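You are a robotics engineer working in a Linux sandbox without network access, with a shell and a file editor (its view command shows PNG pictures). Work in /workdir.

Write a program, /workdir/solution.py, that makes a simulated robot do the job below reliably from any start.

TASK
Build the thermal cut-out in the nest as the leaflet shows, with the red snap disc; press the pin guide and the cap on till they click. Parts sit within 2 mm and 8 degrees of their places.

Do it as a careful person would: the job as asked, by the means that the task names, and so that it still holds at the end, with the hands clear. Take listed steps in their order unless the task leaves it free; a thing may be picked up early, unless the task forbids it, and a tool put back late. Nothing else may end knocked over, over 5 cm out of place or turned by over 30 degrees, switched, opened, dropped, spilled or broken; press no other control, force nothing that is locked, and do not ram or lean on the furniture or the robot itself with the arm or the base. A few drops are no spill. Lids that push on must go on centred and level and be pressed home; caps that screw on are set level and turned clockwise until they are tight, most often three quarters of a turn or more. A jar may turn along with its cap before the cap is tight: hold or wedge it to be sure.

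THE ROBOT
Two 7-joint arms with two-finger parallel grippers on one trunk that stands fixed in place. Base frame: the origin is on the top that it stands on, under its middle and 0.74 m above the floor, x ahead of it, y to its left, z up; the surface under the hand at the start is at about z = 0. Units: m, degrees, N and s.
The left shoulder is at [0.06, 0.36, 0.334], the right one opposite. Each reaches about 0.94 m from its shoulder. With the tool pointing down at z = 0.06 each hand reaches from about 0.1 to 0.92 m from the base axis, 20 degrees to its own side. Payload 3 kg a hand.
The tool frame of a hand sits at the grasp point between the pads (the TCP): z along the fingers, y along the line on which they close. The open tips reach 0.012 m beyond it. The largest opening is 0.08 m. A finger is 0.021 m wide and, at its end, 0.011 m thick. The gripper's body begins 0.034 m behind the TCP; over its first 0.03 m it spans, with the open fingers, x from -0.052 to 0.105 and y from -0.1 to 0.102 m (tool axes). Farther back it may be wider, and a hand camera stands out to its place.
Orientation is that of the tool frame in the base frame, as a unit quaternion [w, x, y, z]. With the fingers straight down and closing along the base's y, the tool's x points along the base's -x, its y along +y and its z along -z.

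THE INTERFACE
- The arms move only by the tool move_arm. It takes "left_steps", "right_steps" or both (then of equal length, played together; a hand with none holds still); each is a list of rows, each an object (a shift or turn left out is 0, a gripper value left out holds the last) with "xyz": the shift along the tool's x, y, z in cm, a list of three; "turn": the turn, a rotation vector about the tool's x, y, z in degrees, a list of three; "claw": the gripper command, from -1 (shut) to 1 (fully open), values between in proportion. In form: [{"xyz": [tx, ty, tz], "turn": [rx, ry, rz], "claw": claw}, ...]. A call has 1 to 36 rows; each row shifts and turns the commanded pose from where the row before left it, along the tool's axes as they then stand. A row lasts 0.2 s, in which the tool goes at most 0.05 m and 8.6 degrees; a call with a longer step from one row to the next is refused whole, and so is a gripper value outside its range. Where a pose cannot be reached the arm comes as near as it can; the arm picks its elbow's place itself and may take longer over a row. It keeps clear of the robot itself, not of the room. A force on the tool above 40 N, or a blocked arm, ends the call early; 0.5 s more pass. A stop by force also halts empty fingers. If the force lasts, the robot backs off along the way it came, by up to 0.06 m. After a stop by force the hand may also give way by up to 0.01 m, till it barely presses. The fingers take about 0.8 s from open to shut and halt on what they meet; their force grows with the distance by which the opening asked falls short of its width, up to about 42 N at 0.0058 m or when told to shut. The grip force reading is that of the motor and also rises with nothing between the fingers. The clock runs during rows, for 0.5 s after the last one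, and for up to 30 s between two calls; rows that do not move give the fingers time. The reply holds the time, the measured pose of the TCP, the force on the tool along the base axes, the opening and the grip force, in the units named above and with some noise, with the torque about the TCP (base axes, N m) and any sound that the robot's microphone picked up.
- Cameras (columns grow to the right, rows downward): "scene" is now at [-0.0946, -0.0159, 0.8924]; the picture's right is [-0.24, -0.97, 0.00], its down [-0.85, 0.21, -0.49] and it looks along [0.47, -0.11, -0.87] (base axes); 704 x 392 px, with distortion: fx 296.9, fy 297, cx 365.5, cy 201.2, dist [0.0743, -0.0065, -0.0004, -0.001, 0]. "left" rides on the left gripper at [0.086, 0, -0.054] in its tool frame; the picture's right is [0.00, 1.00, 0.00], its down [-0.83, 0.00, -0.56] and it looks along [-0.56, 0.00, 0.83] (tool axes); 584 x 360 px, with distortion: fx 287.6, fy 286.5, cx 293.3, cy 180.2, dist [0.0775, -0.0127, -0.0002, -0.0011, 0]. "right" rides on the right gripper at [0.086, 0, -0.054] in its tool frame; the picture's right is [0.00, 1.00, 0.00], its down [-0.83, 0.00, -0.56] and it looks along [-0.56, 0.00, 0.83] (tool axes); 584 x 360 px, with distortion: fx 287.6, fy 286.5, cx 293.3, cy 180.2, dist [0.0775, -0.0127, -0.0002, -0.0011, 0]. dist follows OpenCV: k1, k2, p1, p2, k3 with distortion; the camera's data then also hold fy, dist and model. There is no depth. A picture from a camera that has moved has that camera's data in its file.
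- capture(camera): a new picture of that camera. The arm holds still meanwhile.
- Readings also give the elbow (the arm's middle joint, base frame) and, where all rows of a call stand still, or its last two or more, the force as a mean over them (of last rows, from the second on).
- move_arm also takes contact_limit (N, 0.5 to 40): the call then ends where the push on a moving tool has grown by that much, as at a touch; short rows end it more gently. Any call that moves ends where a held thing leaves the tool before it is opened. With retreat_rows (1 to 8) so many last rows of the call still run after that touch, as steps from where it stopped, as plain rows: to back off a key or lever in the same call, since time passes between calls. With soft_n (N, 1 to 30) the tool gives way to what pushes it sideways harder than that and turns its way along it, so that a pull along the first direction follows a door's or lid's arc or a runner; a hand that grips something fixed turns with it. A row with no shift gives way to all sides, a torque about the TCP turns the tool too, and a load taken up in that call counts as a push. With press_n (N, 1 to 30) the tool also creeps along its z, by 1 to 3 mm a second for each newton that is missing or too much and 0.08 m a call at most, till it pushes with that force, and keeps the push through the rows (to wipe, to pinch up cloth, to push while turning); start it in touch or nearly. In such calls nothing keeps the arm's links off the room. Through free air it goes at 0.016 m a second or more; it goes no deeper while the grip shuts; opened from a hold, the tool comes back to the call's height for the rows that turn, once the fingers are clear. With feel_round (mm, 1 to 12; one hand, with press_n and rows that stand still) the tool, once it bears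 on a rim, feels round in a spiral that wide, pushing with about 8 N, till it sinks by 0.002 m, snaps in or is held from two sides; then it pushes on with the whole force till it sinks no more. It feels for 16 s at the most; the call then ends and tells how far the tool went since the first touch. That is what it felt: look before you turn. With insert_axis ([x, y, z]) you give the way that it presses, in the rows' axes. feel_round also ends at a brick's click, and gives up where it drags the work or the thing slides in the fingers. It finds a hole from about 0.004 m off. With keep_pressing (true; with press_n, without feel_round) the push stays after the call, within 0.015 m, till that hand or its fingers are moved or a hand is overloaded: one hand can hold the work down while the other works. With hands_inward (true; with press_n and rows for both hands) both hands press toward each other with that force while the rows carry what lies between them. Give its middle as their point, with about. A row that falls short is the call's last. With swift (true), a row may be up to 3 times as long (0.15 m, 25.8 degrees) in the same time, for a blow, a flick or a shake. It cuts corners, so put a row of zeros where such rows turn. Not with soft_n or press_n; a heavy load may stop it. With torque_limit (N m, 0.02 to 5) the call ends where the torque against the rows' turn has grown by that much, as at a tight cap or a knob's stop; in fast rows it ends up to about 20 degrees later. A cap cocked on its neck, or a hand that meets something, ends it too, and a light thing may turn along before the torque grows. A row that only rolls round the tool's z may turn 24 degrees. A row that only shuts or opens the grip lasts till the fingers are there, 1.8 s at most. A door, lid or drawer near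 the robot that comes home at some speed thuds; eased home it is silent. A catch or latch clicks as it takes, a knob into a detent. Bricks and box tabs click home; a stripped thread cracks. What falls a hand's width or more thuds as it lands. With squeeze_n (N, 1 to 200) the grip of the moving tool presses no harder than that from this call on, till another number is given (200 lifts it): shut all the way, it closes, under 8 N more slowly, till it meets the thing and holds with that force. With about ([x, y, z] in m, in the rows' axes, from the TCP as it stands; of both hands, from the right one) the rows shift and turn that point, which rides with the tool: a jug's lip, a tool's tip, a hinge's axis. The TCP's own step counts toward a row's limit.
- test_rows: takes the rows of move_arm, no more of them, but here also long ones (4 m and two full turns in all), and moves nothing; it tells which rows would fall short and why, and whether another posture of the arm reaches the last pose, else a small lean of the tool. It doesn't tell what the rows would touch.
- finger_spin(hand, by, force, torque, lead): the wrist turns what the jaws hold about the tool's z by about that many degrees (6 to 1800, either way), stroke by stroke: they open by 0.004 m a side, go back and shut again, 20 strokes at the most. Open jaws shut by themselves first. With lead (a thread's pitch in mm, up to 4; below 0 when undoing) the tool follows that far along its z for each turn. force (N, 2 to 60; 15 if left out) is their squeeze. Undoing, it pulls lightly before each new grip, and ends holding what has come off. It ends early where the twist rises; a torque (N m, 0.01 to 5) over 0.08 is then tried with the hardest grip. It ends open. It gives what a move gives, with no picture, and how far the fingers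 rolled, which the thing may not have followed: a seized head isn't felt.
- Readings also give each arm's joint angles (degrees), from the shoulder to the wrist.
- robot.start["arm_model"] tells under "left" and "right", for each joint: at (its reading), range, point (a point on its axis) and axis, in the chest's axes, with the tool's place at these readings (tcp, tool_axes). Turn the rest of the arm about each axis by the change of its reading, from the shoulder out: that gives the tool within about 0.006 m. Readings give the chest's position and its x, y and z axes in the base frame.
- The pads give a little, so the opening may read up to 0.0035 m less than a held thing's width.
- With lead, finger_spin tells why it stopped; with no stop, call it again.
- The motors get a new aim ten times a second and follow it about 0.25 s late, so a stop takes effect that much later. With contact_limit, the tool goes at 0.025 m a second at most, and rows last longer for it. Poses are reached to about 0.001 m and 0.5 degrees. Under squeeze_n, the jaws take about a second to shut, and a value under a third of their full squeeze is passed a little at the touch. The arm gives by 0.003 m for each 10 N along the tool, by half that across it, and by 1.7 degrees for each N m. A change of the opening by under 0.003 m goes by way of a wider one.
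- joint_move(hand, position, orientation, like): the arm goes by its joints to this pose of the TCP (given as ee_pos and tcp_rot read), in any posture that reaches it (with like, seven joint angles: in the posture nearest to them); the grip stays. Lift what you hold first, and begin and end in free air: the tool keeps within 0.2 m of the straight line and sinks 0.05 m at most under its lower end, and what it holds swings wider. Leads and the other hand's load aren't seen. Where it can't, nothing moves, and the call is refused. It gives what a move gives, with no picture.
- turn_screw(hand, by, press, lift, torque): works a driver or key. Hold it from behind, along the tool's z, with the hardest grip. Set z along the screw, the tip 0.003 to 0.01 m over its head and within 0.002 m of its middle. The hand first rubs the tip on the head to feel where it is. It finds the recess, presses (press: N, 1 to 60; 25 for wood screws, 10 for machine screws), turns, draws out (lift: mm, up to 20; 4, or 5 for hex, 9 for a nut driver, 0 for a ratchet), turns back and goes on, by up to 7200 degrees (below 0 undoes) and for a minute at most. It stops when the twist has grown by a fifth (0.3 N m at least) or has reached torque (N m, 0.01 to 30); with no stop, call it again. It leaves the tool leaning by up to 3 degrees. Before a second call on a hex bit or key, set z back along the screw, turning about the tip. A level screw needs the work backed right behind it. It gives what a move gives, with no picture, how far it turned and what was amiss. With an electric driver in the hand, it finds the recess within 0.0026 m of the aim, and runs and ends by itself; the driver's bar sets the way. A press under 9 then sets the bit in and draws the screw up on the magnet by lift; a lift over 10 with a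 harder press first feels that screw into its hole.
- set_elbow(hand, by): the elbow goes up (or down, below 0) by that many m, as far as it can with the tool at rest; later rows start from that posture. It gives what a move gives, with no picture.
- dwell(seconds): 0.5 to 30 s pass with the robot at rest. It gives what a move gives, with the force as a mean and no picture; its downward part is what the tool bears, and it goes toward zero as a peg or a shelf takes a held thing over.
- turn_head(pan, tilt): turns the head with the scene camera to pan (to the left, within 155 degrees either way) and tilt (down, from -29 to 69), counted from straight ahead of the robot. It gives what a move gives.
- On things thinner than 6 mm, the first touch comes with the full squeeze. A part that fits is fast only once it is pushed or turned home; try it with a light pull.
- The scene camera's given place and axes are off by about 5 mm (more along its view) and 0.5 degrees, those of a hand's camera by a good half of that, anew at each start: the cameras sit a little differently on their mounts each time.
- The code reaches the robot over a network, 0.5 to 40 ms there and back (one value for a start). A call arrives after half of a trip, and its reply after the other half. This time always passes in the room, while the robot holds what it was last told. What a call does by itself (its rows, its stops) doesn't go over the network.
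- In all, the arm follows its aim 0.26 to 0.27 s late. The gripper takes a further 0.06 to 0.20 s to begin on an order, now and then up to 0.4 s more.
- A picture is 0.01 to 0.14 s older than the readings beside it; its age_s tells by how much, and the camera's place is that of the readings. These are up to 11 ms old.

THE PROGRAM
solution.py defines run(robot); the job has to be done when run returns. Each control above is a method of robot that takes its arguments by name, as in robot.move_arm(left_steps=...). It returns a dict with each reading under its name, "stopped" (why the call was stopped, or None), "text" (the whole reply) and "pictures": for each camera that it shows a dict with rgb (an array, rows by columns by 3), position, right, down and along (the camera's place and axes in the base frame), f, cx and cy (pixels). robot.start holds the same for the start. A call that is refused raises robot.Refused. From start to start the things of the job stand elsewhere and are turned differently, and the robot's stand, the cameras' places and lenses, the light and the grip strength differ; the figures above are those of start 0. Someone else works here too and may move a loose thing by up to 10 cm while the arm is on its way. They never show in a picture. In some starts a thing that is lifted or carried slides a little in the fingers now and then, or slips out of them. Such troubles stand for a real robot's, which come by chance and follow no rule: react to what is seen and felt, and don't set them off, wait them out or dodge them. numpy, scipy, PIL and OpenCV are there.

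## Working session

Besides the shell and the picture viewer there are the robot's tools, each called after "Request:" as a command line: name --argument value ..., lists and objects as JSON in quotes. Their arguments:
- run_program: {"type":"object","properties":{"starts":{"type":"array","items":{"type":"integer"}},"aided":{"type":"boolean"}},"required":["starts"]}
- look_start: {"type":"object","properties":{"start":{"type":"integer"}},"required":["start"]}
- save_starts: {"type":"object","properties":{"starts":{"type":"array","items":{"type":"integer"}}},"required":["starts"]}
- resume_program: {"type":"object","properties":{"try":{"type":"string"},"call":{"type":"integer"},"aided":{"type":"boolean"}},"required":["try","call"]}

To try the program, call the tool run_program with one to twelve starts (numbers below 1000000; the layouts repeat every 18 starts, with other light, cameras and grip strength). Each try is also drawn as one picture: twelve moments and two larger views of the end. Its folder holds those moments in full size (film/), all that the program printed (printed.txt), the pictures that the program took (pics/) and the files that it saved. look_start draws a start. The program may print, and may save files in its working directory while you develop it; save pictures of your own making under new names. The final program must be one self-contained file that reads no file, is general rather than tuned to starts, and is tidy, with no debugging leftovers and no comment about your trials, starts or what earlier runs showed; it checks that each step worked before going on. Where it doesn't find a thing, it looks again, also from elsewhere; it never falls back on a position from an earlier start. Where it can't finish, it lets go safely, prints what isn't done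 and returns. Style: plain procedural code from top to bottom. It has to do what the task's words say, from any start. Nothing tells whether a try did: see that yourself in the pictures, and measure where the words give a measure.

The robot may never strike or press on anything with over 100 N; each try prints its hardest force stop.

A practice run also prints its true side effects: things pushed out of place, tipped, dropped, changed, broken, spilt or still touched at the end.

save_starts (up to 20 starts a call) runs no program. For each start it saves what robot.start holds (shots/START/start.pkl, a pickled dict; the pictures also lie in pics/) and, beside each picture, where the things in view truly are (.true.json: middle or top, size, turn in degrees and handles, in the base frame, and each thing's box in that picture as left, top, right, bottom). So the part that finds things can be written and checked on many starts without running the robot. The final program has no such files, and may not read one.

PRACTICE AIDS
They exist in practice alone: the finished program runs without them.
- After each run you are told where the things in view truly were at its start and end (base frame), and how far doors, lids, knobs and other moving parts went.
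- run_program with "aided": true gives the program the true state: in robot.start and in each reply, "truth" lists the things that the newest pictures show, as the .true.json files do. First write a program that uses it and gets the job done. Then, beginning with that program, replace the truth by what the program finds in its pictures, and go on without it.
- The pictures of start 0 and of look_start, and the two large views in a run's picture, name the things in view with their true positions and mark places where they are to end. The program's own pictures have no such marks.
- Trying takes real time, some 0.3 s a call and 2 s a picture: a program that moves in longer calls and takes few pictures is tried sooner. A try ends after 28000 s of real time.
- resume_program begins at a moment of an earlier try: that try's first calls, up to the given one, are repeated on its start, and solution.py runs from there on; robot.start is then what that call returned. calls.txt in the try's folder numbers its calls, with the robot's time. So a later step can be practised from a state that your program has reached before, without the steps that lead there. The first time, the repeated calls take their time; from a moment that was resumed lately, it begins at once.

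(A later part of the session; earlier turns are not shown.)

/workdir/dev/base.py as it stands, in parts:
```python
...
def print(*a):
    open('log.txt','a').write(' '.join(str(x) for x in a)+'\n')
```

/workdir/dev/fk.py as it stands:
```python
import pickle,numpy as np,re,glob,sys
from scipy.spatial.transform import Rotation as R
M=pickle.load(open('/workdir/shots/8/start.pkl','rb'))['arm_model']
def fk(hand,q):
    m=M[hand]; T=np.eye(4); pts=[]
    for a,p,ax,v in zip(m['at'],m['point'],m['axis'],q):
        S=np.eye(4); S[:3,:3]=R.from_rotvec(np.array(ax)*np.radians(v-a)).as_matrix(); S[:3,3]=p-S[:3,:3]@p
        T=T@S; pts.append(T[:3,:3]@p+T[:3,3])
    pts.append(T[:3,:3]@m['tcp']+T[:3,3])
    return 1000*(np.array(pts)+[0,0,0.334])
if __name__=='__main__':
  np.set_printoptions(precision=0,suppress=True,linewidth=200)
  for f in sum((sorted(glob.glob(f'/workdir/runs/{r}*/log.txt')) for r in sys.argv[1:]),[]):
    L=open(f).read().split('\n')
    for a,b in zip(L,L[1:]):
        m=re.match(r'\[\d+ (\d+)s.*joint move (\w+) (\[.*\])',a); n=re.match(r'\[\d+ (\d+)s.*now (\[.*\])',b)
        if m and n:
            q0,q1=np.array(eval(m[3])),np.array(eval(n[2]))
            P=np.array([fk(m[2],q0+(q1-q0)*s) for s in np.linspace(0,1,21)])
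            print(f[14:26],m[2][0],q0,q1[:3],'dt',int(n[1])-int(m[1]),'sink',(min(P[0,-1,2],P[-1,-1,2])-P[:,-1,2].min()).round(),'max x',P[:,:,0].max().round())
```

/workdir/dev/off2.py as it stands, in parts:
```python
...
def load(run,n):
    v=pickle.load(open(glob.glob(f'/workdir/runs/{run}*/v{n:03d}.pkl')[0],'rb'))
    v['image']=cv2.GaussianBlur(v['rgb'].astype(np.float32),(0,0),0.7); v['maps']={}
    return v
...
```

```bash
cd /workdir; sed -n 330,620p dev/p5_task.py; cat dev/build.sh; cat dev/notes_dev.py
```

```text
        note('set down', kind, difference(place @ grip, tool_pose(hand)))
        release()
        world['loose'].insert(0, {'kind': kind, 'pose': place})
    return not still_held()


def put_back():
    """Sets the held part down where it came from, or else on the open table."""
    holding = world['holding']
    origin = [holding['origin']] if lies_flat(holding['origin']) else []
    if any(set_down(place) for place in origin):
        return
    park(holding['hand'])
    places = free_places({'kind': holding['kind'], 'pose': holding['origin']})
    places = origin + places_for(holding['hand'], holding['down'], places, obstacles())
    if still_held() and not any(set_down(place) for place in places):
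        raise RuntimeError(f'the {holding["kind"]} cannot be put down')


# ---------------------------------------------------------------- putting a part in

def check_grip():
    """A picture of the held part if it still sits well in the fingers, else None.
    A small slide, and a turn of the bridge about its pin, are allowed for from then on."""
    holding = world['holding']
    kind, view = holding['kind'], look(holding['hand'], blockers(world['built']))
    pose = view['tool'] @ holding['held']
    if kind == 'bridge':
        pose = pose @ frame(yaw=yaw_of(invert(pose) @ locate(view, kind, pose, 1, 18)[0]))
        note('   turned', difference(view['tool'] @ holding['held'], pose)[5])
    sags = np.arange(-2, 12.1, 0.5)
    scores = [edge_score(view, kind, shifted(pose, (0, 0, -sag))) for sag in sags]
    note('held', kind, 'opening', opening(holding['hand']), 'sag', sags[np.argmax(scores)], max(scores))
    note_truth(kind, pose)
    sag = max(sags[np.argmax(scores)], 0)
    holding['held'] = invert(view['tool']) @ shifted(pose, (0, 0, -sag if sag < 2 else 0))
    return view if still_held() and sag < 2 and max(scores) > 0.28 else None


def lower_into(seat):
    """Lowers the held part onto its seat; tells whether it got there.
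    Where the part lands on a rim, it is lifted and tried at the next likeliest spot."""
    holding = world['holding']
    hand, (depth, enough, aim) = holding['hand'], SEATS[holding['kind']][2:]
    line = np.linspace(-2.4, 2.4, 25)
    offsets = np.stack(np.meshgrid(line, line, indexing='ij'), -1)
    chance = (1 + np.square(offsets / (0.75, 0.65)).sum(-1)) ** -3.0
    for attempt in range(7):
        nominal = seat @ invert(holding['held'])
        offset = offsets.reshape(-1, 2)[cv2.GaussianBlur(chance, (0, 0), 2).argmax()]
        settle(hand, shifted(nominal @ frame((*offset, 0)), (0, 0, depth + 2.5)))
        height = depth + 2.5
        for limit in (3, 4, 5, 5):
            move(hand, [at_height(world['aim'][hand], nominal[2, 3] + aim)], 1.0, contact_limit=limit)
            miss = difference(nominal, tool_pose(hand))
            sunk, height = height + miss[2], -miss[2]
            note('lowered', offset, miss, world['reply'][hand + '_wrist_force'])
            if not still_held():
                return False
            if height < max(aim, 0) + 0.6 or sunk < 0.3 or height > depth - 0.5:
                break
        on_rim = holding['kind'] == 'cap' and height > 4 and np.linalg.norm(miss[:2]) > 1.4
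        if height < enough + 0.12 * attempt and not on_rim or world['clicked']:
            return True
        chance *= 1 - 0.9 * np.exp(-(np.square(offsets - miss[:2]).sum(-1) / 0.6 ** 2) ** 2)
        move(hand, [at_height(world['aim'][hand], nominal[2, 3] + max(depth, height) + 3)], 4.0)
        if check_grip() is None:
            break
    return False


def press_home(hand, kind, seat):
    """Presses on a part with both fingertips till it clicks; tells whether it lies at the height of its seat.
    Each press is one unbroken stroke, so that the part goes past its catch and all the way down."""
    home = pointing_down(apply(seat, (0, 0, height_of(kind) + TIP)), easy_yaw(hand, seat[:2, 3]))
    set_fingers(hand, 22)
    if not travel(hand, shifted(home, (0, 0, 24))):
        return False
    settle(hand, shifted(home, (0, 0, 22)), 1.0)
    if not move(hand, [shifted(home, (0, 0, 8))], 3.0, contact_limit=3):
        return False
    for force in (15, 18, 22):
        settle(hand, shifted(home, (0, 0, 7)), 0.6)
        ask('move_arm', **{hand + '_steps': [{}] * 12}, press_n=force)
        world['aim'][hand] = tool_pose(hand)
        height = tool_pose(hand)[2, 3] - home[2, 3]
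        note('pressed', kind, hand, force, difference(home, tool_pose(hand)), world['reply'][hand + '_wrist_force'], world['clicked'])
        raise_by(hand, 20, 10.0)
        world['aim'][hand] = tool_pose(hand)
        if world['clicked'] or height > 2.5:
            break
    if world['clicked'] != (height < 2.5):
        raise RuntimeError(f'the {kind} has clicked but stands too high' if world['clicked'] else f'the {kind} does not click')
    return height < 2.5


def secure(hand, kind, seat):
    """Presses a part that lies in its seat home, if it is one that clicks on, and looks whether it sits right.
    Tells whether it does; from then on it counts as built in."""
    pressed = False
    if kind in SNAPS_ON:
        # The arm with the longer reach gives more, so its push overshoots less; a hard one springs the guide off.
        hand = max(HANDS, key=lambda hand: np.linalg.norm(seat[:2, 3] - ARM_FEET[hand]))
        make_room_for(hand)
        pressed = press_home(hand, kind, seat)
    set_fingers(hand, 80)
    for _ in range(3 if pressed or kind not in SNAPS_ON else 0):
        pose, score = locate(look(hand, blockers(world['built'])), kind, seat, 2, 6)
        miss = difference(seat, pose)
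        note('placed', kind, pp(pose), miss, score)
        seen = np.linalg.norm(miss[:2]) < 2.2 and abs(miss[5]) < 8 and score > 0.35
        if seen or pressed:
            world['built'].append({'kind': kind, 'pose': pose if seen else seat})
            return True
        raise_by(hand, 30)
    mislay(hand, {'kind': kind, 'pose': seat})
    return False


def refasten_guide():
    """Takes a guide that has sprung off its catch by its ends and pushes it down till it clicks again."""
    print('The guide has sprung off its catch.')
    grips = [(hand, carrier_of('cap')['pose'] @ pointing_down((0, 0, 4 + TIP), turn)) for hand in HANDS for turn in (90, 270)]
    for hand, grip in sorted(grips, key=lambda entry: strain(*entry)):
        world['clicked'] = world['popped'] = False
        make_room_for(hand)
        set_fingers(hand, 46 + SPARE_OPENING)
        if travel(hand, shifted(grip, (0, 0, 25))):
            settle(hand, shifted(grip, (0, 0, 14)), 0.6)
            if move(hand, [grip], 3.0, contact_limit=3):
                set_fingers(hand, 0)
                move(hand, [shifted(grip, (0, 0, -5))], 1.0, contact_limit=4)
                ask('dwell', seconds=1.0)
                set_fingers(hand, 46 + SPARE_OPENING)
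            raise_by(hand, 30, 10.0)
        note('REFASTENED', hand, world['clicked'], world['popped'])
        if world['clicked'] and not world['popped']:
            return
    raise RuntimeError('the guide has sprung off and does not click on again')


def put_in():
    """Takes the held part to its seat and leaves it there; tells whether that could be done with this grip."""
    holding = world['holding']
    hand, kind, carrier = holding['hand'], holding['kind'], carrier_of(holding['kind'])
    above = shifted(carrier['pose'] @ holding['seat'] @ invert(holding['held']), (0, 0, SEATS[kind][2] + 5))
    if not (travel(hand, shifted(above, (0, 0, 9))) and still_held()
            and move(hand, [above], 3.0, contact_limit=3) and still_held()):
        return False
    view = check_grip()
    if view is None:
        return False
    view['blockers'] = blockers(without(world['built'], carrier)) + [(SHAPES[kind], view['tool'] @ holding['held'])]
    pose, score = refine(view, carrier['kind'], carrier['pose'], (0.5, 0.5, 0, 0, 0, 0.5))
    note('carrier', difference(carrier['pose'], pose), score)
    seat = pose @ holding['seat']
    if not lower_into(seat):
        return False
    if kind == 'terminal':
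        # Drawn outward, the terminals leave the bridge room between their necks.
        move(hand, [shifted(world['aim'][hand], 1.2 * seat[:3, 0])], 0.6, contact_limit=2)
        note('drawn', difference(seat @ invert(holding['held']), tool_pose(hand)), world['reply'][hand + '_wrist_force'])
        seat = seat @ frame((0.6, 0, 0))
    release()
    return secure(hand, kind, seat)


# ---------------------------------------------------------------- the job

def still_to_do():
    return ORDER[max(len(world['built']) - 1, 0):]


def search_mislaid(kind):
    """Looks from all sides at the spots where a part may have come to lie, and adds it to the loose ones.
    Tells whether it turned out to sit in its seat."""
    hand, spots = world['mislaid'][kind]
    hand, things = hand if hand in world['sighted'] else world['sighted'][0], world['built'] + world['loose']
    for spot in spots:
        views = look_round(hand, spot, CHANCE.uniform((-15, -25, 130), (15, 25, 160), (4, 3)))
        for view in views:
            view['blockers'] = blockers(things)
        pose, score = find_fallen(views, kind, spot, things) if len(views) > 1 else (None, 0)
        note('RECOVER', kind, spot, len(views), pose is not None and pp(pose), pose is not None and pose[2, :3], score)
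        if score < 0.33:
            continue
        for seat in free_seats(kind):
            miss = np.abs(difference(carrier_of(kind)['pose'] @ seat, pose))
            if (miss < (1.5, 1.5, 2.5 if kind in SNAPS_ON else 1.2, 3, 3, 8 if PERIOD[kind] else 16)).all():
                seat = carrier_of(kind)['pose'] @ seat
                above = pointing_down(apply(seat, (0, 0, 50)), yaw_of(world['aim'][hand]))
                return travel(hand, above) and secure(hand, kind, seat)
        level = frame((*pose[:2, 3], 0), yaw_of(pose))
        world['loose'].insert(0, {'kind': kind, 'pose': level if lies_flat(pose) else pose})
        world['clutter'] = world['clutter'][np.linalg.norm(world['clutter'] - pose[:2, 3], axis=1) > 50]
        break
    return False


def plan_next(kind):
    """A loose part of this kind and a way to grip it; None if there is none.
    A part that has fallen, or has twice escaped the fingers, is first moved to the open table."""
    for hand in HANDS:
        if twisted(hand):
            park(hand)
    things = [thing for thing in world['loose'] if thing['kind'] == kind]
    flat = [thing for thing in things if lies_flat(thing['pose'])]
    awkward = [thing for thing in things if not lies_flat(thing['pose']) or thing.get('failures', 0) > 1]
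    easy = [thing for thing in flat if thing.get('failures', 0) < 2]
    for planner, candidates in ((plan_move_aside, awkward), (plan_grip, flat), (plan_move_aside, easy)):
        for thing in candidates:
            option = planner(thing)
            if option:
                return thing, option
    note('no plan', kind, len(things))
    return None


def try_to_fit(thing, option):
    """Takes a loose part to its seat, or to the place where it is to wait; tells whether it is built in."""
    hand = option['hand']
    if not pick_up(thing, option):
        thing['failures'] = thing.get('failures', 0) + 1
        world['failed'].append((hand, thing['pose'] @ option['grip']))
    elif 'place' in option:
        set_down(option['place'])
    elif put_in():
        return True
    else:
        world['failed'].append((hand, carrier_of(thing['kind'])['pose'] @ option['seat'] @ option['grip']))
    if still_held():
        put_back()
    return False


def fit_part(kind):
    """Gets one part from the table into its seat. The table is surveyed anew where there is none to take."""
    world['clicked'], surveys = False, 0
    for _ in range(20):
        missing = still_to_do().count(kind) > sum(thing['kind'] == kind for thing in world['loose'])
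        if missing and kind in world['mislaid'] and search_mislaid(kind):
            return
        plan = plan_next(kind)
        if plan and try_to_fit(*plan):
            return
        if not plan:
            if surveys == 3:
                raise RuntimeError(f'no {kind} was found within reach')
            world['loose'], surveys = survey(still_to_do() + ['spare disc']), surveys + 1
    raise RuntimeError(f'the {kind} could not be fitted')


def let_go():
    """Lowers a part that is still held onto whatever lies below it and opens the fingers."""
    if still_held():
        hand = world['holding']['hand']
        move(hand, [at_height(world['aim'][hand], TIP)], 4.0, contact_limit=3)
        release()


def run(robot):
    world.update(robot=robot, reply=robot.start, table={}, loose=[], built=[], mistaken=[], mislaid={}, failed=[],
                 holding=None, popped=False, leaflet=None, clutter=np.zeros((0, 2)))
    world['aim'] = {hand: tool_pose(hand) for hand in HANDS}
    world['mount'] = {hand: invert(tool_pose(hand)) @ camera_pose(robot.start['pictures'][hand]) for hand in HANDS}
    world['sighted'] = [hand for hand in HANDS if robot.start['pictures'][hand]['rgb'].max() > 50]
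    try:
        for hand in HANDS:
            move(hand, [at_height(world['aim'][hand], max(330, world['aim'][hand][2, 3]))])
        world['built'] = survey(['nest'])
        if not world['built']:
            raise RuntimeError('the nest was not found')
        world['sighted'] = [hand for hand in world['sighted'] if calibrate(hand, world['built'][0])]
        if not world['sighted']:
            raise RuntimeError('neither hand camera shows the nest clearly')
        for kind in ORDER:
            fit_part(kind)
            if kind in SNAPS_ON and world['popped']:
                refasten_guide()
        print('The cut-out is built.')
    except (RuntimeError, robot.Refused) as trouble:
        note('UNFINISHED', trouble)
        let_go()
        print(f'Not done: {trouble}. Still to be fitted: {", ".join(still_to_do())}.')
    for hand in HANDS:
        park(hand)
    note('end')
#!/bin/bash
# usage: build.sh part...   (dev build with notes)
cd /workdir/dev; cat "$@" notes_dev.py > ../solution.py; python3 -m py_compile ../solution.py


import pickle, time
np.set_printoptions(precision=2, suppress=True, linewidth=200)
DEV = {'calls': 0, 'views': 0, 't0': time.time()}


def note(*a):
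    t = world['reply']['time_s'] if 'reply' in world else 0
    open('log.txt', 'a').write('[%d %.0fs %.0fw] ' % (DEV['calls'], t, time.time() - DEV['t0']) + ' '.join(('%.2f' % x if isinstance(x, float) else str(x)) for x in a) + '\n')


def note_reply(control, arguments, reply):
    DEV['calls'] += 1
    DEV['last'] = reply
    open('replies.txt', 'a').write('%d %s %s\n%s\n' % (DEV['calls'], control, {k: (v if 'steps' not in k else len(v)) for k, v in arguments.items()}, reply['text']))
    if reply.get('stopped') and 'as much as was asked' not in reply['stopped']:
        note('   stopped:', reply['stopped'])
    for key in reply:
        if 'sound' in key or 'hear' in key:
            note('   sound:', key, reply[key])
    if reply.get('truth'):
        DEV['truth'] = reply['truth']


def note_view(view):
    DEV['views'] += 1
    small = {k: v for k, v in view.items() if k not in ('image', 'maps')}
    small['rgb'] = DEV['last']['pictures'][view['hand']]['rgb']
    small['truth'] = DEV['last'].get('truth')
    pickle.dump(small, open('v%03d.pkl' % DEV['calls'], 'wb'))


def pp(pose):
    return np.r_[pose[:3, 3], yaw_of(pose), np.degrees(np.arccos(np.clip(abs(pose[2, 2]), 0, 1)))].round(2)


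def note_test(hand, text, end):
    if 'every row' not in text:
        note('   test', hand, pp(end), text[text.find('short: ') + 7:][:260])


NAMES = {'ceramic body': 'body', 'terminal block': 'terminal', 'contact bridge': 'bridge', 'red snap disc': 'disc', 'blue snap disc': 'spare disc', 'pin guide': 'guide', 'sensing cap': 'cap'}


def note_truth(kind, pose):
    c = apply(pose, [(0, 0, {'body': 11.5, 'terminal': 7.25, 'bridge': 7, 'guide': 6.25, 'disc': 4, 'cap': 6}[kind])])[0]
    ts = [t for t in DEV.get('truth', []) if NAMES.get(t['name']) == kind]
    if ts:
        t = min(ts, key=lambda t: np.linalg.norm(np.array(t['centre']) * 1000 - c))
        note('   truth', kind, pose[:3, :3].T @ (np.array(t['centre']) * 1000 - c), 'tilt', t.get('tilt'), 'yaw', wrap(t['yaw'] - yaw_of(pose), PERIOD[kind] or 1))


def note_lost(hand):
    raise_by(hand, 80)
    look(hand)
    note('   truth', [(t['name'], t['centre'], t.get('tilt'), t['yaw']) for t in DEV.get('truth', []) if t['name'] in NAMES])
```

```bash
cd /workdir; python3 dev/fk.py 041 042 | head -120; python3 - <<'E'
import pickle,numpy as np
M=pickle.load(open('/workdir/shots/8/start.pkl','rb'))['arm_model']
for h in M:
    print(h,{k:np.round(v,3).tolist() for k,v in M[h].items()})
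E
```

```text
041_start162 l [ 55. -76. -47. 151. -45.  96.  34.] [-16. -46.   4.] dt 3 sink 0.0 max x 360.0
041_start162 r [ 38. -61. -39. 152. -33.  83.  21.] [-16. -47.   4.] dt 2 sink 0.0 max x 362.0
041_start163 l [ 54. -74. -46. 151. -44.  94.  33.] [-16. -47.   4.] dt 2 sink 0.0 max x 360.0
041_start163 r [ 55. -75. -47. 151. -44.  95.  34.] [-16. -46.   4.] dt 2 sink 0.0 max x 361.0
041_start163 r [-131.   68.  136.  151.  -40.   90.   29.] [-16. -46.   4.] dt 5 sink 227.0 max x 393.0
041_start164 l [ 46. -68. -43. 152. -39.  89.  28.] [-16. -47.   4.] dt 2 sink 0.0 max x 360.0
041_start164 r [ 56. -76. -47. 150. -45.  97.  35.] [-16. -46.   4.] dt 3 sink 0.0 max x 360.0
041_start164 r [ 31. -57. -34. 154. -29.  79.  16.] [-16. -47.   4.] dt 2 sink 0.0 max x 360.0
041_start164 l [ 20. -52. -27. 154. -21.  75.   8.] [-16. -47.   4.] dt 1 sink 0.0 max x 361.0
041_start164 r [-136.   65.  138.  152.  -37.   87.   25.] [-16. -47.   4.] dt 5 sink 226.0 max x 389.0
041_start165 l [ 44. -65. -42. 152. -37.  86.  26.] [-16. -47.   4.] dt 3 sink 0.0 max x 361.0
041_start165 r [ 57. -77. -47. 151. -46.  98.  36.] [-16. -47.   4.] dt 2 sink 0.0 max x 360.0
041_start165 r [-138.   64.  139.  152.  -36.   86.   24.] [-16. -46.   4.] dt 5 sink 228.0 max x 387.0
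041_start165 l [-134.   67.  136.  152.  -39.   88.   27.] [-16. -47.   4.] dt 6 sink 227.0 max x 389.0
041_start165 l [-45. -53.  28. 154.  22.  76. -33.] [-16. -47.   4.] dt 2 sink 0.0 max x 361.0
041_start166 r [ 53. -73. -46. 151. -44.  94.  32.] [-16. -47.   4.] dt 3 sink 0.0 max x 361.0
041_start166 l [-133.   68.  137.  152.  -39.   89.   28.] [-16. -47.   4.] dt 6 sink 227.0 max x 389.0
041_start166 l [-36. -50.  21. 155.  16.  74. -27.] [-16. -47.   4.] dt 1 sink 0.0 max x 360.0
041_start167 l [ 54. -73. -46. 150. -44.  94.  33.] [-16. -47.   4.] dt 3 sink 0.0 max x 361.0
041_start167 r [ 41. -63. -41. 152. -35.  85.  23.] [-16. -46.   4.] dt 2 sink 0.0 max x 361.0
041_start167 l [ 14. -50. -20. 155. -16.  74.   5.] [-16. -46.   4.] dt 1 sink 0.0 max x 361.0
041_start167 r [-134.   67.  138.  152.  -38.   88.   27.] [-16. -46.   4.] dt 6 sink 227.0 max x 391.0
041_start168 l [ 12. -49. -20. 155. -15.  73.   3.] [-16. -46.   4.] dt 1 sink 0.0 max x 361.0
041_start168 l [ 34. -58. -36. 153. -30.  82.  18.] [-16. -47.   4.] dt 2 sink 0.0 max x 360.0
041_start168 r [ 47. -67. -44. 152. -39.  88.  28.] [-16. -46.   4.] dt 2 sink 0.0 max x 362.0
041_start168 l [-140.   64.  140.  153.  -36.   85.   24.] [-16. -46.   4.] dt 6 sink 227.0 max x 385.0
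041_start168 r [ 16. -51. -23. 155. -18.  74.   6.] [-16. -47.   4.] dt 1 sink 0.0 max x 360.0
041_start168 r [ 24. -54. -29. 154. -24.  77.  12.] [-16. -47.   4.] dt 2 sink 0.0 max x 360.0
041_start169 l [ 45. -67. -42. 152. -38.  88.  26.] [-16. -47.   4.] dt 2 sink 0.0 max x 360.0
041_start169 r [ 58. -79. -47. 151. -47.  99.  36.] [-16. -46.   4.] dt 3 sink 0.0 max x 360.0
041_start169 l [ 24. -53. -29. 154. -23.  77.  11.] [-16. -47.   4.] dt 2 sink 0.0 max x 361.0
041_start169 r [ 15. -51. -23. 155. -18.  74.   6.] [-16. -46.   4.] dt 2 sink 0.0 max x 361.0
041_start169 l [ 13. -50. -21. 155. -16.  74.   5.] [-16. -47.   4.] dt 1 sink 0.0 max x 360.0
041_start170 l [ 61. -81. -48. 150. -48. 101.  39.] [-16. -47.   4.] dt 3 sink 0.0 max x 361.0
041_start170 r [ 56. -75. -46. 150. -44.  96.  35.] [-16. -46.   4.] dt 3 sink 0.0 max x 362.0
041_start170 l [-53. -57.  34. 154.  28.  80. -38.] [-16. -47.   4.] dt 2 sink 0.0 max x 361.0
041_start170 r [-39. -52.  23. 155.  19.  75. -29.] [-16. -47.   4.] dt 2 sink 0.0 max x 360.0
041_start170 l [-134.   66.  137.  152.  -38.   88.   27.] [-16. -46.   4.] dt 5 sink 226.0 max x 391.0
041_start170 r [-36. -50.  21. 155.  17.  74. -27.] [-16. -46.   4.] dt 1 sink 0.0 max x 360.0
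041_start171 l [ 50. -71. -45. 151. -41.  92.  31.] [-16. -47.   4.] dt 3 sink 0.0 max x 360.0
041_start171 r [ 51. -72. -45. 151. -42.  92.  31.] [-16. -47.   4.] dt 2 sink 0.0 max x 360.0
041_start171 r [-35. -49.  20. 154.  16.  74. -26.] [-16. -47.   4.] dt 2 sink 0.0 max x 362.0
041_start171 l [-42. -52.  25. 154.  20.  76. -31.] [-16. -47.   4.] dt 2 sink 0.0 max x 360.0
041_start171 l [-140.   64.  140.  153.  -35.   85.   23.] [-16. -47.   4.] dt 6 sink 228.0 max x 386.0
041_start172 l [ 19. -51. -25. 154. -20.  76.   8.] [-16. -47.   4.] dt 2 sink 0.0 max x 360.0
041_start172 l [ 37. -61. -38. 153. -32.  83.  21.] [-16. -47.   4.] dt 2 sink 0.0 max x 360.0
041_start172 r [ 52. -72. -45. 151. -43.  93.  31.] [-16. -47.   4.] dt 3 sink 0.0 max x 360.0
041_start172 r [-49. -54.  30. 154.  25.  78. -36.] [-16. -46.   4.] dt 2 sink 0.0 max x 361.0
041_start172 l [-136.   66.  138.  152.  -37.   87.   26.] [-16. -46.   4.] dt 5 sink 227.0 max x 389.0
041_start173 r [ 59. -78. -48. 150. -47.  99.  37.] [-16. -47.   4.] dt 3 sink 0.0 max x 362.0
041_start173 l [-56. -60.  36. 154.  31.  82. -41.] [-16. -47.   4.] dt 2 sink 0.0 max x 360.0
042_start168 l [ 58. -77. -47. 150. -46.  98.  36.] [-16. -47.   4.] dt 3 sink 0.0 max x 361.0
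042_start168 r [ 47. -67. -44. 152. -39.  89.  28.] [-16. -47.   4.] dt 3 sink 0.0 max x 361.0
042_start170 l [ 62. -81. -48. 150. -48. 101.  39.] [-16. -46.   4.] dt 2 sink 0.0 max x 362.0
042_start170 r [ 59. -78. -47. 150. -47.  99.  37.] [-16. -46.   4.] dt 3 sink 0.0 max x 361.0
042_start174 l [ 50. -70. -45. 151. -41.  91.  30.] [-16. -47.   4.] dt 2 sink 0.0 max x 363.0
042_start174 r [ 50. -70. -44. 152. -41.  91.  30.] [-16. -47.   4.] dt 2 sink 0.0 max x 360.0
042_start175 l [ 53. -73. -45. 151. -43.  94.  32.] [-16. -47.   4.] dt 3 sink 0.0 max x 360.0
042_start175 r [ 50. -70. -45. 151. -42.  91.  30.] [-16. -47.   4.] dt 3 sink 0.0 max x 361.0
042_start176 l [ 64. -83. -49. 149. -50. 103.  40.] [-16. -47.   4.] dt 3 sink 0.0 max x 366.0
042_start176 r [ 59. -79. -48. 150. -47.  99.  37.] [-16. -46.   4.] dt 3 sink 0.0 max x 361.0
042_start177 l [ 63. -83. -49. 150. -49. 103.  40.] [-16. -47.   4.] dt 2 sink 0.0 max x 360.0
042_start177 r [ 59. -78. -48. 150. -47.  99.  37.] [-16. -46.   4.] dt 2 sink 0.0 max x 360.0
042_start177 l [-38. -51.  22. 155.  18.  75. -28.] [-16. -47.   4.] dt 1 sink 0.0 max x 360.0
042_start178 l [-52. -56.  33. 153.  27.  79. -37.] [-16. -47.   4.] dt 1 sink 0.0 max x 361.0
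042_start178 r [ 34. -58. -36. 153. -30.  81.  18.] [-16. -47.   4.] dt 2 sink 0.0 max x 360.0
042_start179 l [ 44. -65. -42. 152. -37.  86.  25.] [-16. -47.   4.] dt 2 sink 0.0 max x 361.0
042_start179 r [ 45. -66. -42. 152. -38.  88.  26.] [-16. -47.   4.] dt 2 sink 0.0 max x 360.0
042_start179 l [-79.   1. 134. 118.  -1.  63.  56.] [-78.   1. 134.] dt 6 sink 0.0 max x 371.0
042_start179 l [-127.   73.  134.  151.  -43.   94.   32.] [-16. -47.   4.] dt 5 sink 227.0 max x 393.0
042_start180 l [ 57. -77. -47. 150. -46.  97.  35.] [-16. -46.   4.] dt 3 sink 0.0 max x 360.0
042_start180 r [ 38. -62. -39. 153. -34.  83.  22.] [-16. -47.   4.] dt 3 sink 0.0 max x 361.0
042_start181 l [ 54. -74. -46. 151. -44.  95.  33.] [-16. -47.   4.] dt 3 sink 0.0 max x 360.0
042_start181 r [ 51. -72. -45. 151. -42.  92.  31.] [-16. -47.   4.] dt 2 sink 0.0 max x 360.0
042_start181 r [-81.   2. 136. 119.  -1.  62.  56.] [-80.   1. 136.] dt 5 sink 0.0 max x 370.0
042_start181 r [-126.   72.  134.  150.  -43.   94.   33.] [-16. -46.   4.] dt 5 sink 227.0 max x 396.0
042_start181 l [-32.   1.  88. 117.  -1.  63.  56.] [-1. -1. 56.] dt 3 sink 1.0 max x 372.0
042_start184 l [ 53. -73. -46. 151. -44.  94.  33.] [-16. -47.   4.] dt 2 sink 0.0 max x 360.0
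042_start184 r [ 53. -72. -46. 151. -43.  93.  33.] [-16. -47.   4.] dt 2 sink 0.0 max x 361.0
042_start188 l [-50. -55.  31. 154.  26.  78. -37.] [-16. -47.   4.] dt 2 sink 0.0 max x 360.0
042_start188 r [ 61. -80. -48. 150. -48. 101.  38.] [-16. -46.   4.] dt 3 sink 0.0 max x 360.0Traceback (most recent call last):
  File "<stdin>", line 4, in <module>
    return _wrapfunc(a, 'round', decimals=decimals, out=out)
    return _wrapit(obj, method, *args, **kwds)
    result = getattr(arr, method)(*args, **kwds)
numpy._core._exceptions._UFuncOutputCastingError: Cannot cast ufunc 'multiply' output from dtype('float64') to dtype('bool') with casting rule 'same_kind'
```

```bash
cd /workdir; cat dev/p1_vision.py dev/p2_find.py | head -440
```

```text
# ---------------------------------------------------------------- pictures and edge fitting

def camera_pose(picture):
    pose = frame(1000 * np.asarray(picture['position']))
    pose[:3, :3] = Rotation.from_matrix(np.c_[picture['right'], picture['down'], picture['along']]).as_matrix()
    return pose


def make_view(picture, camera):
    """A picture together with its camera's pose and lens."""
    return {'image': cv2.GaussianBlur(picture['rgb'].astype(np.float32), (0, 0), 0.7), 'camera': camera,
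            'focal': np.array([picture['f'], picture.get('fy', picture['f'])]),
            'centre': np.array([picture['cx'], picture['cy']]),
            'distortion': picture.get('dist', np.zeros(5)), 'blockers': [], 'maps': {}}


def project(view, points, camera=None):
    local = apply(invert(view['camera'] if camera is None else camera), points)
    x, y = (np.clip(local[..., i] / np.maximum(local[..., 2], 1.0), -1.6, 1.6) for i in (0, 1))
    k1, k2, p1, p2, k3 = view['distortion']
    r2 = x * x + y * y
    gain = 1 + r2 * (k1 + r2 * (k2 + r2 * k3))
    bent = np.stack([x * gain + 2 * p1 * x * y + p2 * (r2 + 2 * x * x),
                     y * gain + p1 * (r2 + 2 * y * y) + 2 * p2 * x * y], -1)
    return bent * view['focal'] + view['centre']


def in_picture(view, pixels, border=4):
    size = np.array(view['image'].shape[1::-1])
    return ((pixels >= border) & (pixels < size - 1 - border)).all(-1)


def sample(image, pixels):
    """Interpolated values of an image at a two-dimensional array of places."""
    pixels = pixels.astype(np.float32)
    return cv2.remap(image, pixels[..., 0], pixels[..., 1], cv2.INTER_LINEAR, borderMode=cv2.BORDER_REPLICATE)


def hidden(view, points, blockers):
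    """Which points have one of the (shape, pose) pairs between them and the camera."""
    rays = view['camera'][:3, 3] - points
    rays /= np.linalg.norm(rays, axis=1)[:, None]
    result = np.zeros(len(points), bool)
    for shape, pose in blockers:
        back = invert(pose)
        steps = np.r_[np.arange(0.5, 12, 0.8), np.arange(12, 64, 2.0)]
        result |= inside(shape, apply(back, points)[:, None] + (rays @ pose[:3, :3])[:, None] * steps[:, None]).any(1)
    return result


def behind_fingers(view, points):
    """Which points the camera cannot see because of its own hand's fingers."""
    eye = apply(invert(view['tool']), view['camera'][:3, 3])
    rays = apply(invert(view['tool']), points) - eye
    rays[np.abs(rays) < 1e-6] = 1e-6
    result = np.zeros(points.shape[:-1], bool)
    for low, high in view['fingers']:
        a, b = (low - eye) / rays, (high - eye) / rays
        enter, leave = np.minimum(a, b).max(-1), np.maximum(a, b).min(-1)
        result |= (enter < leave) & (enter < 1)
    return result


def visible_edges(view, kind, pose, stride=1):
    """The visible edge points of a part (in its own frame), their pixels and the edges' normals there."""
    edges = EDGES[kind][::stride]
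    points = apply(pose, edges[:, :3])
    pixels = project(view, points)
    keep = in_picture(view, pixels) & ~behind_fingers(view, points)
    keep[keep] = ~hidden(view, points[keep], [(SHAPES[kind], pose)] + view['blockers'])
    edges, pixels = edges[keep], pixels[keep]
    along = project(view, apply(pose, edges[:, :3] + 0.1 * edges[:, 3:])) - pixels
    along /= np.linalg.norm(along, axis=1)[:, None] + 1e-9
    return edges[:, :3], pixels, np.c_[-along[:, 1], along[:, 0]]


def millimetres_per_pixel(view, pose):
    return np.linalg.norm(view['camera'][:3, 3] - pose[:3, 3]) / view['focal'][0]


def edge_maps(view, blur):
    """How clearly each pixel lies on an edge, for eight directions of the edge's normal."""
    if blur not in view['maps']:
        image = np.log(view['image'] + 20)
        if blur > 1:
            image = cv2.GaussianBlur(image, (0, 0), 0.5 * blur)
        gx, gy = (cv2.Sobel(image, cv2.CV_32F, *order) * blur / 8 for order in ((1, 0), (0, 1)))
        xx, xy, yy = (gx * gx).sum(2), (gx * gy).sum(2), (gy * gy).sum(2)
        across = [np.sqrt(np.maximum(np.cos(a) ** 2 * xx + np.sin(2 * a) * xy + np.sin(a) ** 2 * yy, 0))
                  for a in np.arange(8) * np.pi / 8]
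        across = np.array(across, np.float32)
        strength = np.maximum(across - np.roll(across, 4, axis=0), 0)
        view['maps'][blur] = strength / (strength + 0.06)
    return view['maps'][blur]


def search(view, kind, pose, reach, turn, keep=3):
    """The best matches for a part within a reach and a turn of the given pose, on a grid."""
    scale = millimetres_per_pixel(view, pose)
    blur = int(np.clip(round(1.0 / scale), 1, 3))
    maps, step = edge_maps(view, blur), scale * blur
    line = np.arange(-np.ceil(reach / step), np.ceil(reach / step) + 1) * step
    shifts = np.stack(np.meshgrid(line, line), -1).reshape(-1, 2)
    radius = np.linalg.norm(EDGES[kind][:, :2], axis=1).max()
    turn = min(turn, PERIOD[kind] / 2)
    yaws = np.linspace(-turn, turn, 1 + 2 * int(np.ceil(np.radians(turn) * radius / (1.6 * step))))
    found = []
    for yaw in yaws:
        turned = pose @ frame(yaw=yaw)
        points, pixels, normals = visible_edges(view, kind, turned, 1 + len(EDGES[kind]) // 320)
        if len(points) < 15:
            continue
        points = apply(turned, points)
        slope = np.stack([project(view, points + axis) - pixels for axis in np.eye(3)[:2]])
        places = np.rint(pixels + np.tensordot(shifts, slope, 1)).astype(int)
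        direction = np.rint(np.arctan2(normals[:, 1], normals[:, 0]) / (np.pi / 8)).astype(int) % 8
        scores = maps[direction, places[..., 1].clip(0, maps.shape[1] - 1),
                      places[..., 0].clip(0, maps.shape[2] - 1)].mean(1)
        found.append((scores.max(), yaw, shifted(turned, [*shifts[scores.argmax()], 0])))
    best = []
    for score, yaw, candidate in sorted(found, key=lambda f: -f[0]):
        if len(best) < keep and score > 0.7 * max(f[0] for f in found) and all(abs(wrap(yaw - other, PERIOD[kind])) > 20 for other, _ in best):
            best.append((yaw, candidate))
    return [candidate for _, candidate in best]


def match_edges(view, kind, pose, reach):
    """Pairs the model's visible edge points with the picture's edges within a reach in pixels."""
    points, pixels, normals = visible_edges(view, kind, pose)
    if len(points) == 0:
        return points, pixels, normals, np.zeros(0), np.zeros(0)
    steps = np.arange(-reach - 1, reach + 1.01, 0.25)
    lines = pixels[:, None] + steps[:, None] * normals[:, None]
    along = np.c_[normals[:, 1], -normals[:, 0]][:, None]
    profiles = [sample(view['image'], lines + k * along) for k in (-1, 0, 1)]
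    profile = sum(profiles) / 3
    slope = np.linalg.norm(profile[:, 6:] - profile[:, :-6], axis=2)
    sideways = np.linalg.norm(profiles[2] - profiles[0], axis=2)[:, 3:-3]
    contrast = np.maximum(slope - 0.5 * sideways, 0) / (profile[:, 3:-3].mean(2) + 20)
    peaks = (slope[:, 1:-1] >= slope[:, :-2]) & (slope[:, 1:-1] > slope[:, 2:])
    merit = peaks * np.sqrt(contrast[:, 1:-1]) * np.exp(-0.5 * (steps[4:-4] / (0.6 * reach)) ** 2)
    row, best = np.arange(len(points)), merit.argmax(1) + 1
    before, peak, after = slope[row, best - 1], slope[row, best], slope[row, best + 1]
    offset = steps[best + 3] + 0.25 * np.clip((before - after) / (2 * (before - 2 * peak + after) - 1e-9), -0.5, 0.5)
    weight = (merit.max(1) > 0) * contrast[row, best] ** 2 / (contrast[row, best] ** 2 + 0.08 ** 2)
    return points, pixels + offset[:, None] * normals, normals, weight, offset


def robust_step(residuals, weights, sigmas, so_far, width):
    """One Gauss-Newton step that discounts outliers; sigmas tell how far each unknown may be from its start."""
    size = len(sigmas)
    base = residuals(np.zeros(size))
    slope = np.stack([(residuals(0.01 * axis) - base) / 0.01 for axis in np.eye(size)], 1)
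    prior, step = np.diag(1 / np.square(sigmas)), np.zeros(size)
    for _ in range(6):
        trust = weights / (1 + ((base + slope @ step) / width) ** 2)
        step = -np.linalg.solve(slope.T @ (slope * trust[:, None]) + prior, slope.T @ (trust * base) + prior @ so_far)
    return step


def edge_score(view, kind, pose):
    """The share of a part's visible edges that the picture bears out at this pose."""
    _, _, _, weight, offset = match_edges(view, kind, pose, 2)
    return float(np.sum(weight * np.exp(-0.5 * (offset / 0.8) ** 2)) / max(len(weight), 30))


def refine(view, kind, pose, sigmas=None, reaches=(4, 3, 2, 2)):
    """Fits a part's pose to the picture's edges. By default the part stays level at its height."""
    if sigmas is None:
        sigmas = (20, 20, 0, 0, 0, 20 if PERIOD[kind] else 0)
    free = np.eye(6)[np.flatnonzero(sigmas)]
    total = np.zeros(len(free))
    for reach in reaches:
        points, targets, normals, weights, _ = match_edges(view, kind, pose, reach)
        if weights.sum() < 5:
            break

        def residuals(step):
            return ((project(view, apply(pose @ motion(step @ free), points)) - targets) * normals).sum(1)

        step = robust_step(residuals, weights, free @ sigmas, total, 0.25 * reach)
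        pose, total = pose @ motion(step @ free), total + step
    return pose, edge_score(view, kind, pose)


def locate(view, kind, pose, reach, turn):
    """Pose and score of the best fit of a level part near the given pose."""
    fits = [refine(view, kind, start) for start in search(view, kind, pose, reach, turn)]
    return max(fits, key=lambda fit: fit[1], default=(pose, 0.0))


# ---------------------------------------------------------------- finding things on the table

CELL = 2.0
GRID = np.stack(np.meshgrid(np.arange(-40, 640, CELL), np.arange(-520, 620, CELL), indexing='ij'), -1)
ARM_FEET = {'left': np.array([60.0, 360.0]), 'right': np.array([60.0, -360.0])}
LEAFLET_WIDTH, LEAFLET_HEIGHT, LEAFLET_DEPTH, LEAFLET_LEAN = 420.0, 265.0, 193.0, 0.36


def ring(radius, z, count=12):
    angle = np.arange(count) * 2 * np.pi / count
    return np.c_[radius * np.cos(angle), radius * np.sin(angle), np.full(count, float(z))]


# Points on the upper faces where a part shows its own colour.
COLOUR_SPOTS = {
    'nest': [(x, y, 21) for x in (-45, 45) for y in (-25, 0, 25)],
    'body': [(x, y, 18) for x in (-10, 0, 10) for y in (-16.5, 16.5)],
    'terminal': [(-8.5, -3, 6), (-8.5, 0, 6), (-8.5, 3, 6), (-3, 0, 8), (4, -4, 12), (4, 4, 12), (10, -4, 12), (10, 4, 12)],
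    'bridge': [(x, y, 2.9) for x in (-13, -10, 10, 13) for y in (-2, 2)],
    'guide': [(x, y, 8) for x in (-20, 20) for y in (-8, 8)] + list(ring(10, 8, 4)),
    'disc': ring(12.7, 8), 'spare disc': ring(12.7, 8), 'cap': ring(12, 12.1),
}


def tints(image):
    """Red over green, green over blue and brightness, each as a logarithm."""
    level = np.log(image + 8)
    return np.stack([level[..., 0] - level[..., 1], level[..., 1] - level[..., 2], level.mean(-1)], -1)


def has_colour(kind, tint):
    """Whether tints, taken relative to the table's, suit a kind of part."""
    red, yellow, light = np.moveaxis(tint, -1, 0)
    if kind == 'nest':
        return (red + yellow < -0.09) & (red + yellow > -0.5)
    if kind == 'body':
        return (light > 0.1) & (red + yellow > 0.07) & (red + yellow < 0.45)
    if kind == 'terminal':
        return (yellow > 0.2) & (red < 0.62 * yellow)
    if kind == 'bridge':
        return (yellow > 0.2) & (red > 0.5 * yellow) & (red < 1.6 * yellow)
    if kind == 'disc':
        return (red > 0.35) & (yellow < 0.45 * red)
    if kind == 'spare disc':
        return (red < -0.1) & (yellow < -0.25)
    grey = (np.abs(red) < 0.15) & (np.abs(yellow) < 0.15)
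    return grey & (light < -0.15 if kind == 'guide' else light > -0.25)


def flatten(view, z):
    """The picture laid onto the table's grid at a height, and the cells that it covers."""
    points = np.concatenate([GRID, np.full(GRID.shape[:2] + (1,), float(z))], -1)
    pixels = project(view, points)
    return sample(view['image'], pixels), in_picture(view, pixels, 1) & ~behind_fingers(view, points)


def table_tint(views):
    """The table's tints as one camera sees them."""
    cells = []
    for view in views:
        image, covered = flatten(view, 0)
        cells.append(tints(image[covered & (GRID[..., 0] < 420) & (np.abs(GRID[..., 1]) < 300)]))
    return np.median(np.vstack(cells), 0)


def find_leaflet(views):
    """Pose of the middle of the leaflet's front foot, the long bright step across the table; None if unseen."""
    steps = np.zeros(GRID.shape[:2], np.float32)
    for view in views:
        image, covered = flatten(view, 0)
        light = cv2.blur(tints(image)[..., 2], (3, 3))
        step = np.roll(light, -3, 0) - np.roll(light, 3, 0)
        valid = np.roll(covered, -4, 0) & np.roll(covered, 4, 0) & (GRID[..., 0] > 300) & (GRID[..., 0] < 625)
        steps = np.maximum(steps, valid * np.clip(step / 0.3, 0, 1))
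    steps = cv2.blur(steps.astype(np.float32), (1, 3))
    best = (0.55, None)
    for yaw in np.arange(-25, 25.1, 1.0):
        turned = apply(frame(yaw=yaw), np.dstack([GRID, 0 * steps]))[..., :2]
        cells = (turned - GRID[0, 0]) / CELL
        lines = cv2.remap(steps, *np.moveaxis(cells[..., ::-1].astype(np.float32), -1, 0), cv2.INTER_LINEAR)
        lines = cv2.blur(lines, (int(LEAFLET_WIDTH / CELL), 1), borderType=cv2.BORDER_CONSTANT)
        peak = np.unravel_index(lines.argmax(), lines.shape)
        if lines[peak] > best[0]:
            best = (lines[peak], frame([*turned[peak], 0], yaw))
    return best[1]


def covered_by_fixtures(view, leaflet, points):
    """Which points on the table lie behind the leaflet, an arm's foot or the mast, seen from the camera."""
    eye = view['camera'][:3, 3]
    result = np.zeros(points.shape[:-1], bool)
    for (x, y), radius, height in [(foot, 72, 330) for foot in ARM_FEET.values()] + [((0, 0), 42, 110)]:
        for z in np.arange(0, min(height, eye[2] - 20), 30.0):
            crossing = points[..., :2] + (eye[:2] - points[..., :2]) * z / eye[2]
            result |= np.linalg.norm(crossing - (x, y), axis=-1) < radius
    if leaflet is not None:
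        eye, local = apply(invert(leaflet), eye), apply(invert(leaflet), points)
        depth, eye_depth = local[..., 0] - LEAFLET_LEAN * local[..., 2], eye[0] - LEAFLET_LEAN * eye[2]
        share = np.clip(depth / np.maximum(depth - eye_depth, 1e-6), 0, 1)
        across = local[..., 1] + share * (eye[1] - local[..., 1])
        result |= (depth > -4) & (np.abs(across) < LEAFLET_WIDTH / 2 + 8)
    return result


def roundness(image, radius):
    """For each cell of a flattened picture, how clearly a circle of this radius lies around it."""
    level = np.log(image.mean(2) + 20)
    gx, gy = cv2.Sobel(level, cv2.CV_32F, 0, 1) / 8, cv2.Sobel(level, cv2.CV_32F, 1, 0) / 8
    total = np.zeros(level.shape, np.float32)
    for x, y, _ in ring(1.0, 0, 32):
        strength = np.maximum(np.abs(gx * x + gy * y) - np.abs(gy * x - gx * y), 0)
        shift = -int(round(x * radius / CELL)), -int(round(y * radius / CELL))
        total += np.roll(strength / (strength + 0.03), shift, (0, 1))
    return total / 32


def likely_places(view, kind, image, allowed):
    """Places on the table where the colours, or the round outline, suggest a part of this kind."""
    tint = tints(image) - view['table']
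    if kind == 'guide':
        tint[..., 2] = np.log((image.mean(2) + 8) / (cv2.medianBlur(image.mean(2).astype(np.uint8), 45) + 8.0))
    mask = has_colour(kind, tint).astype(np.float32)
    size = {'nest': 80, 'body': 40, 'guide': 40, 'cap': 30, 'disc': 28, 'spare disc': 28}.get(kind, 20)
    inner = cv2.GaussianBlur(mask, (0, 0), 0.35 * size / CELL)
    if kind == 'cap':
        merit = (roundness(image, 20.4) - 0.2) * (inner > 0.7)
    else:
        merit = inner - cv2.GaussianBlur(mask, (0, 0), size / CELL)
    width = int(size / CELL) | 1
    peaks = allowed & (merit > 0.1) & (merit >= cv2.dilate(merit, np.ones((width, width))))
    if kind in ('terminal', 'bridge'):
        warm = (tint[..., 0] + tint[..., 1] > 0.35).astype(np.float32)
        peaks &= cv2.blur(warm, (21, 21)) < 0.4
    return GRID[peaks][np.argsort(-merit[peaks])][:6 if kind in ('terminal', 'bridge') else 3]


def colour_score(view, kind, pose):
    """The share of a part's visible colour spots that have its colour."""
    spots = apply(pose, COLOUR_SPOTS[kind])
    pixels = project(view, spots)
    seen = in_picture(view, pixels, 1) & ~behind_fingers(view, spots)
    seen &= ~hidden(view, spots + pose[:3, 2] * 0.3, [(SHAPES[kind], pose)] + view['blockers'])
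    colours = sample(view['image'], pixels[None])[0][seen]
    fits = has_colour(kind, tints(colours) - view['table'])
    if kind == 'body' or kind in ('terminal', 'bridge') and fits.any():
        fits |= colours.max(1) > 235
    return float(fits.mean()) if seen.any() else 0.0


def alone_score(view, kind, pose):
    """The share of a line round the part's outline in the picture that shows bare table."""
    outline = cv2.convexHull(project(view, apply(pose, EDGES[kind][:, :3])).astype(np.float32))[:, 0]
    scale = millimetres_per_pixel(view, pose)
    corner = np.floor(outline.min(0) - 10 / scale - 4)
    mask = np.full(np.ceil(outline.max(0) + 10 / scale + 4 - corner).astype(int)[::-1], 1, np.uint8)
    cv2.fillConvexPoly(mask, np.rint(outline - corner).astype(np.int32), 0)
    distance = cv2.distanceTransform(mask, cv2.DIST_L2, 3)
    pixels = np.argwhere(np.abs(distance - 2 / scale - 1.5) < 0.6)[:, ::-1] + corner
    tint = tints(sample(view['image'], pixels[None])[0]) - view['table']
    return float(np.mean((tint[:, 0] < 0.14) & (tint[:, 1] < 0.18)))


def plain_score(view, pose):
    """The share of the cap's face that is free of edges."""
    spots = apply(pose, np.vstack([ring(radius, 12.1, 3 * radius) for radius in (4, 8, 12, 15)]))
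    edges = sample(edge_maps(view, 1).max(0), project(view, spots)[None])
    return float(np.mean(edges < 0.4))


def dome_evidence(view, pose):
    """Above 0 if the red disc has its metal dome on the side that this pose says; its other face is red all over."""
    middle = apply(pose, [[(0, 0, 4)]])
    red = has_colour('disc', tints(sample(view['image'], project(view, middle))) - view['table']).item()
    return pose[:3, 2] @ (view['camera'][:3, 3] - middle.ravel()) * (-1 if red else 1)


def credibility(view, kind, pose, score):
    """The edge score of a part on the table, lessened where colours or surroundings don't suit it."""
    if kind == 'disc' and dome_evidence(view, pose) < 0:
        return 0.0
    score *= min(1.0, 0.25 + colour_score(view, kind, pose)) * min(1.0, 0.15 + alone_score(view, kind, pose))
    return score * plain_score(view, pose) if kind == 'cap' else score


def find_parts(view, kinds, leaflet, near=None, reach=None):
    """The upright parts of these kinds that a picture shows on the table, as (kind, pose, score)."""
    image, covered = flatten(view, 9)
    allowed = cv2.erode(covered.astype(np.uint8), np.ones((11, 11))) > 0
    allowed &= ~covered_by_fixtures(view, leaflet, np.dstack([GRID, 0 * allowed]))
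    if near is not None:
        allowed &= np.linalg.norm(GRID - near[:2, 3], axis=-1) < reach
    found = []
    for kind in kinds:
        for place in likely_places(view, kind, image, allowed):
            pose, score = locate(view, kind, frame([*place, 0]), 24 if kind in ('nest', 'body') else 11, 180)
            whole = in_picture(view, project(view, apply(pose, EDGES[kind][:, :3]))).mean()
            score = credibility(view, kind, pose, score)
            if score > 0.3 and whole > 0.85:
                found.append((kind, pose, score))
    return found


def merge_sightings(sightings, views, leaflet):
    """One entry for each thing, the most credible first. Pictures that should show it and don't count against it."""
    things = []
    for kind, pose, score in sorted(sightings, key=lambda s: -s[2]):
        same = [t for t in things if t['kind'] == kind and apart(t['pose'], pose) < 14]
        if same:
            same[0]['scores'].append(score)
        else:
            things.append({'kind': kind, 'pose': pose, 'scores': [score]})
    for thing in things:
        around = apply(thing['pose'], ring(60 if thing['kind'] == 'nest' else 25, 9))
        chances = sum(bool((in_picture(view, project(view, around)) & ~behind_fingers(view, around)
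                            & ~covered_by_fixtures(view, leaflet, around)).all()) for view in views)
        thing['credit'] = (sum(thing['scores']) + 0.4) / (max(chances, len(thing['scores'])) + 1)
    return sorted(things, key=lambda t: -t['credit'])


def find_clutter(views, leaflet, things):
    """Table cells that hold coloured things which are no parts of this job."""
    coloured, plain = np.zeros((2,) + GRID.shape[:2], bool)
    for view in views:
        image, covered = flatten(view, 10)
        covered &= ~covered_by_fixtures(view, leaflet, np.dstack([GRID, 0 * covered]))
        tint = tints(image) - view['table']
        strong = cv2.morphologyEx((tint[..., 0] + tint[..., 1] > 0.4).astype(np.uint8), cv2.MORPH_OPEN, np.ones((3, 3)))
        coloured |= covered & (strong > 0)
        plain |= covered & (cv2.dilate(strong, np.ones((9, 9))) == 0)
    cells = GRID[::2, ::2][(coloured & ~plain)[::2, ::2]]
    for thing in things:
        radius = np.linalg.norm(EDGES[thing['kind']][:, :2], axis=1).max()
        cells = cells[np.linalg.norm(cells - thing['pose'][:2, 3], axis=1) > radius + 16]
    return cells
```

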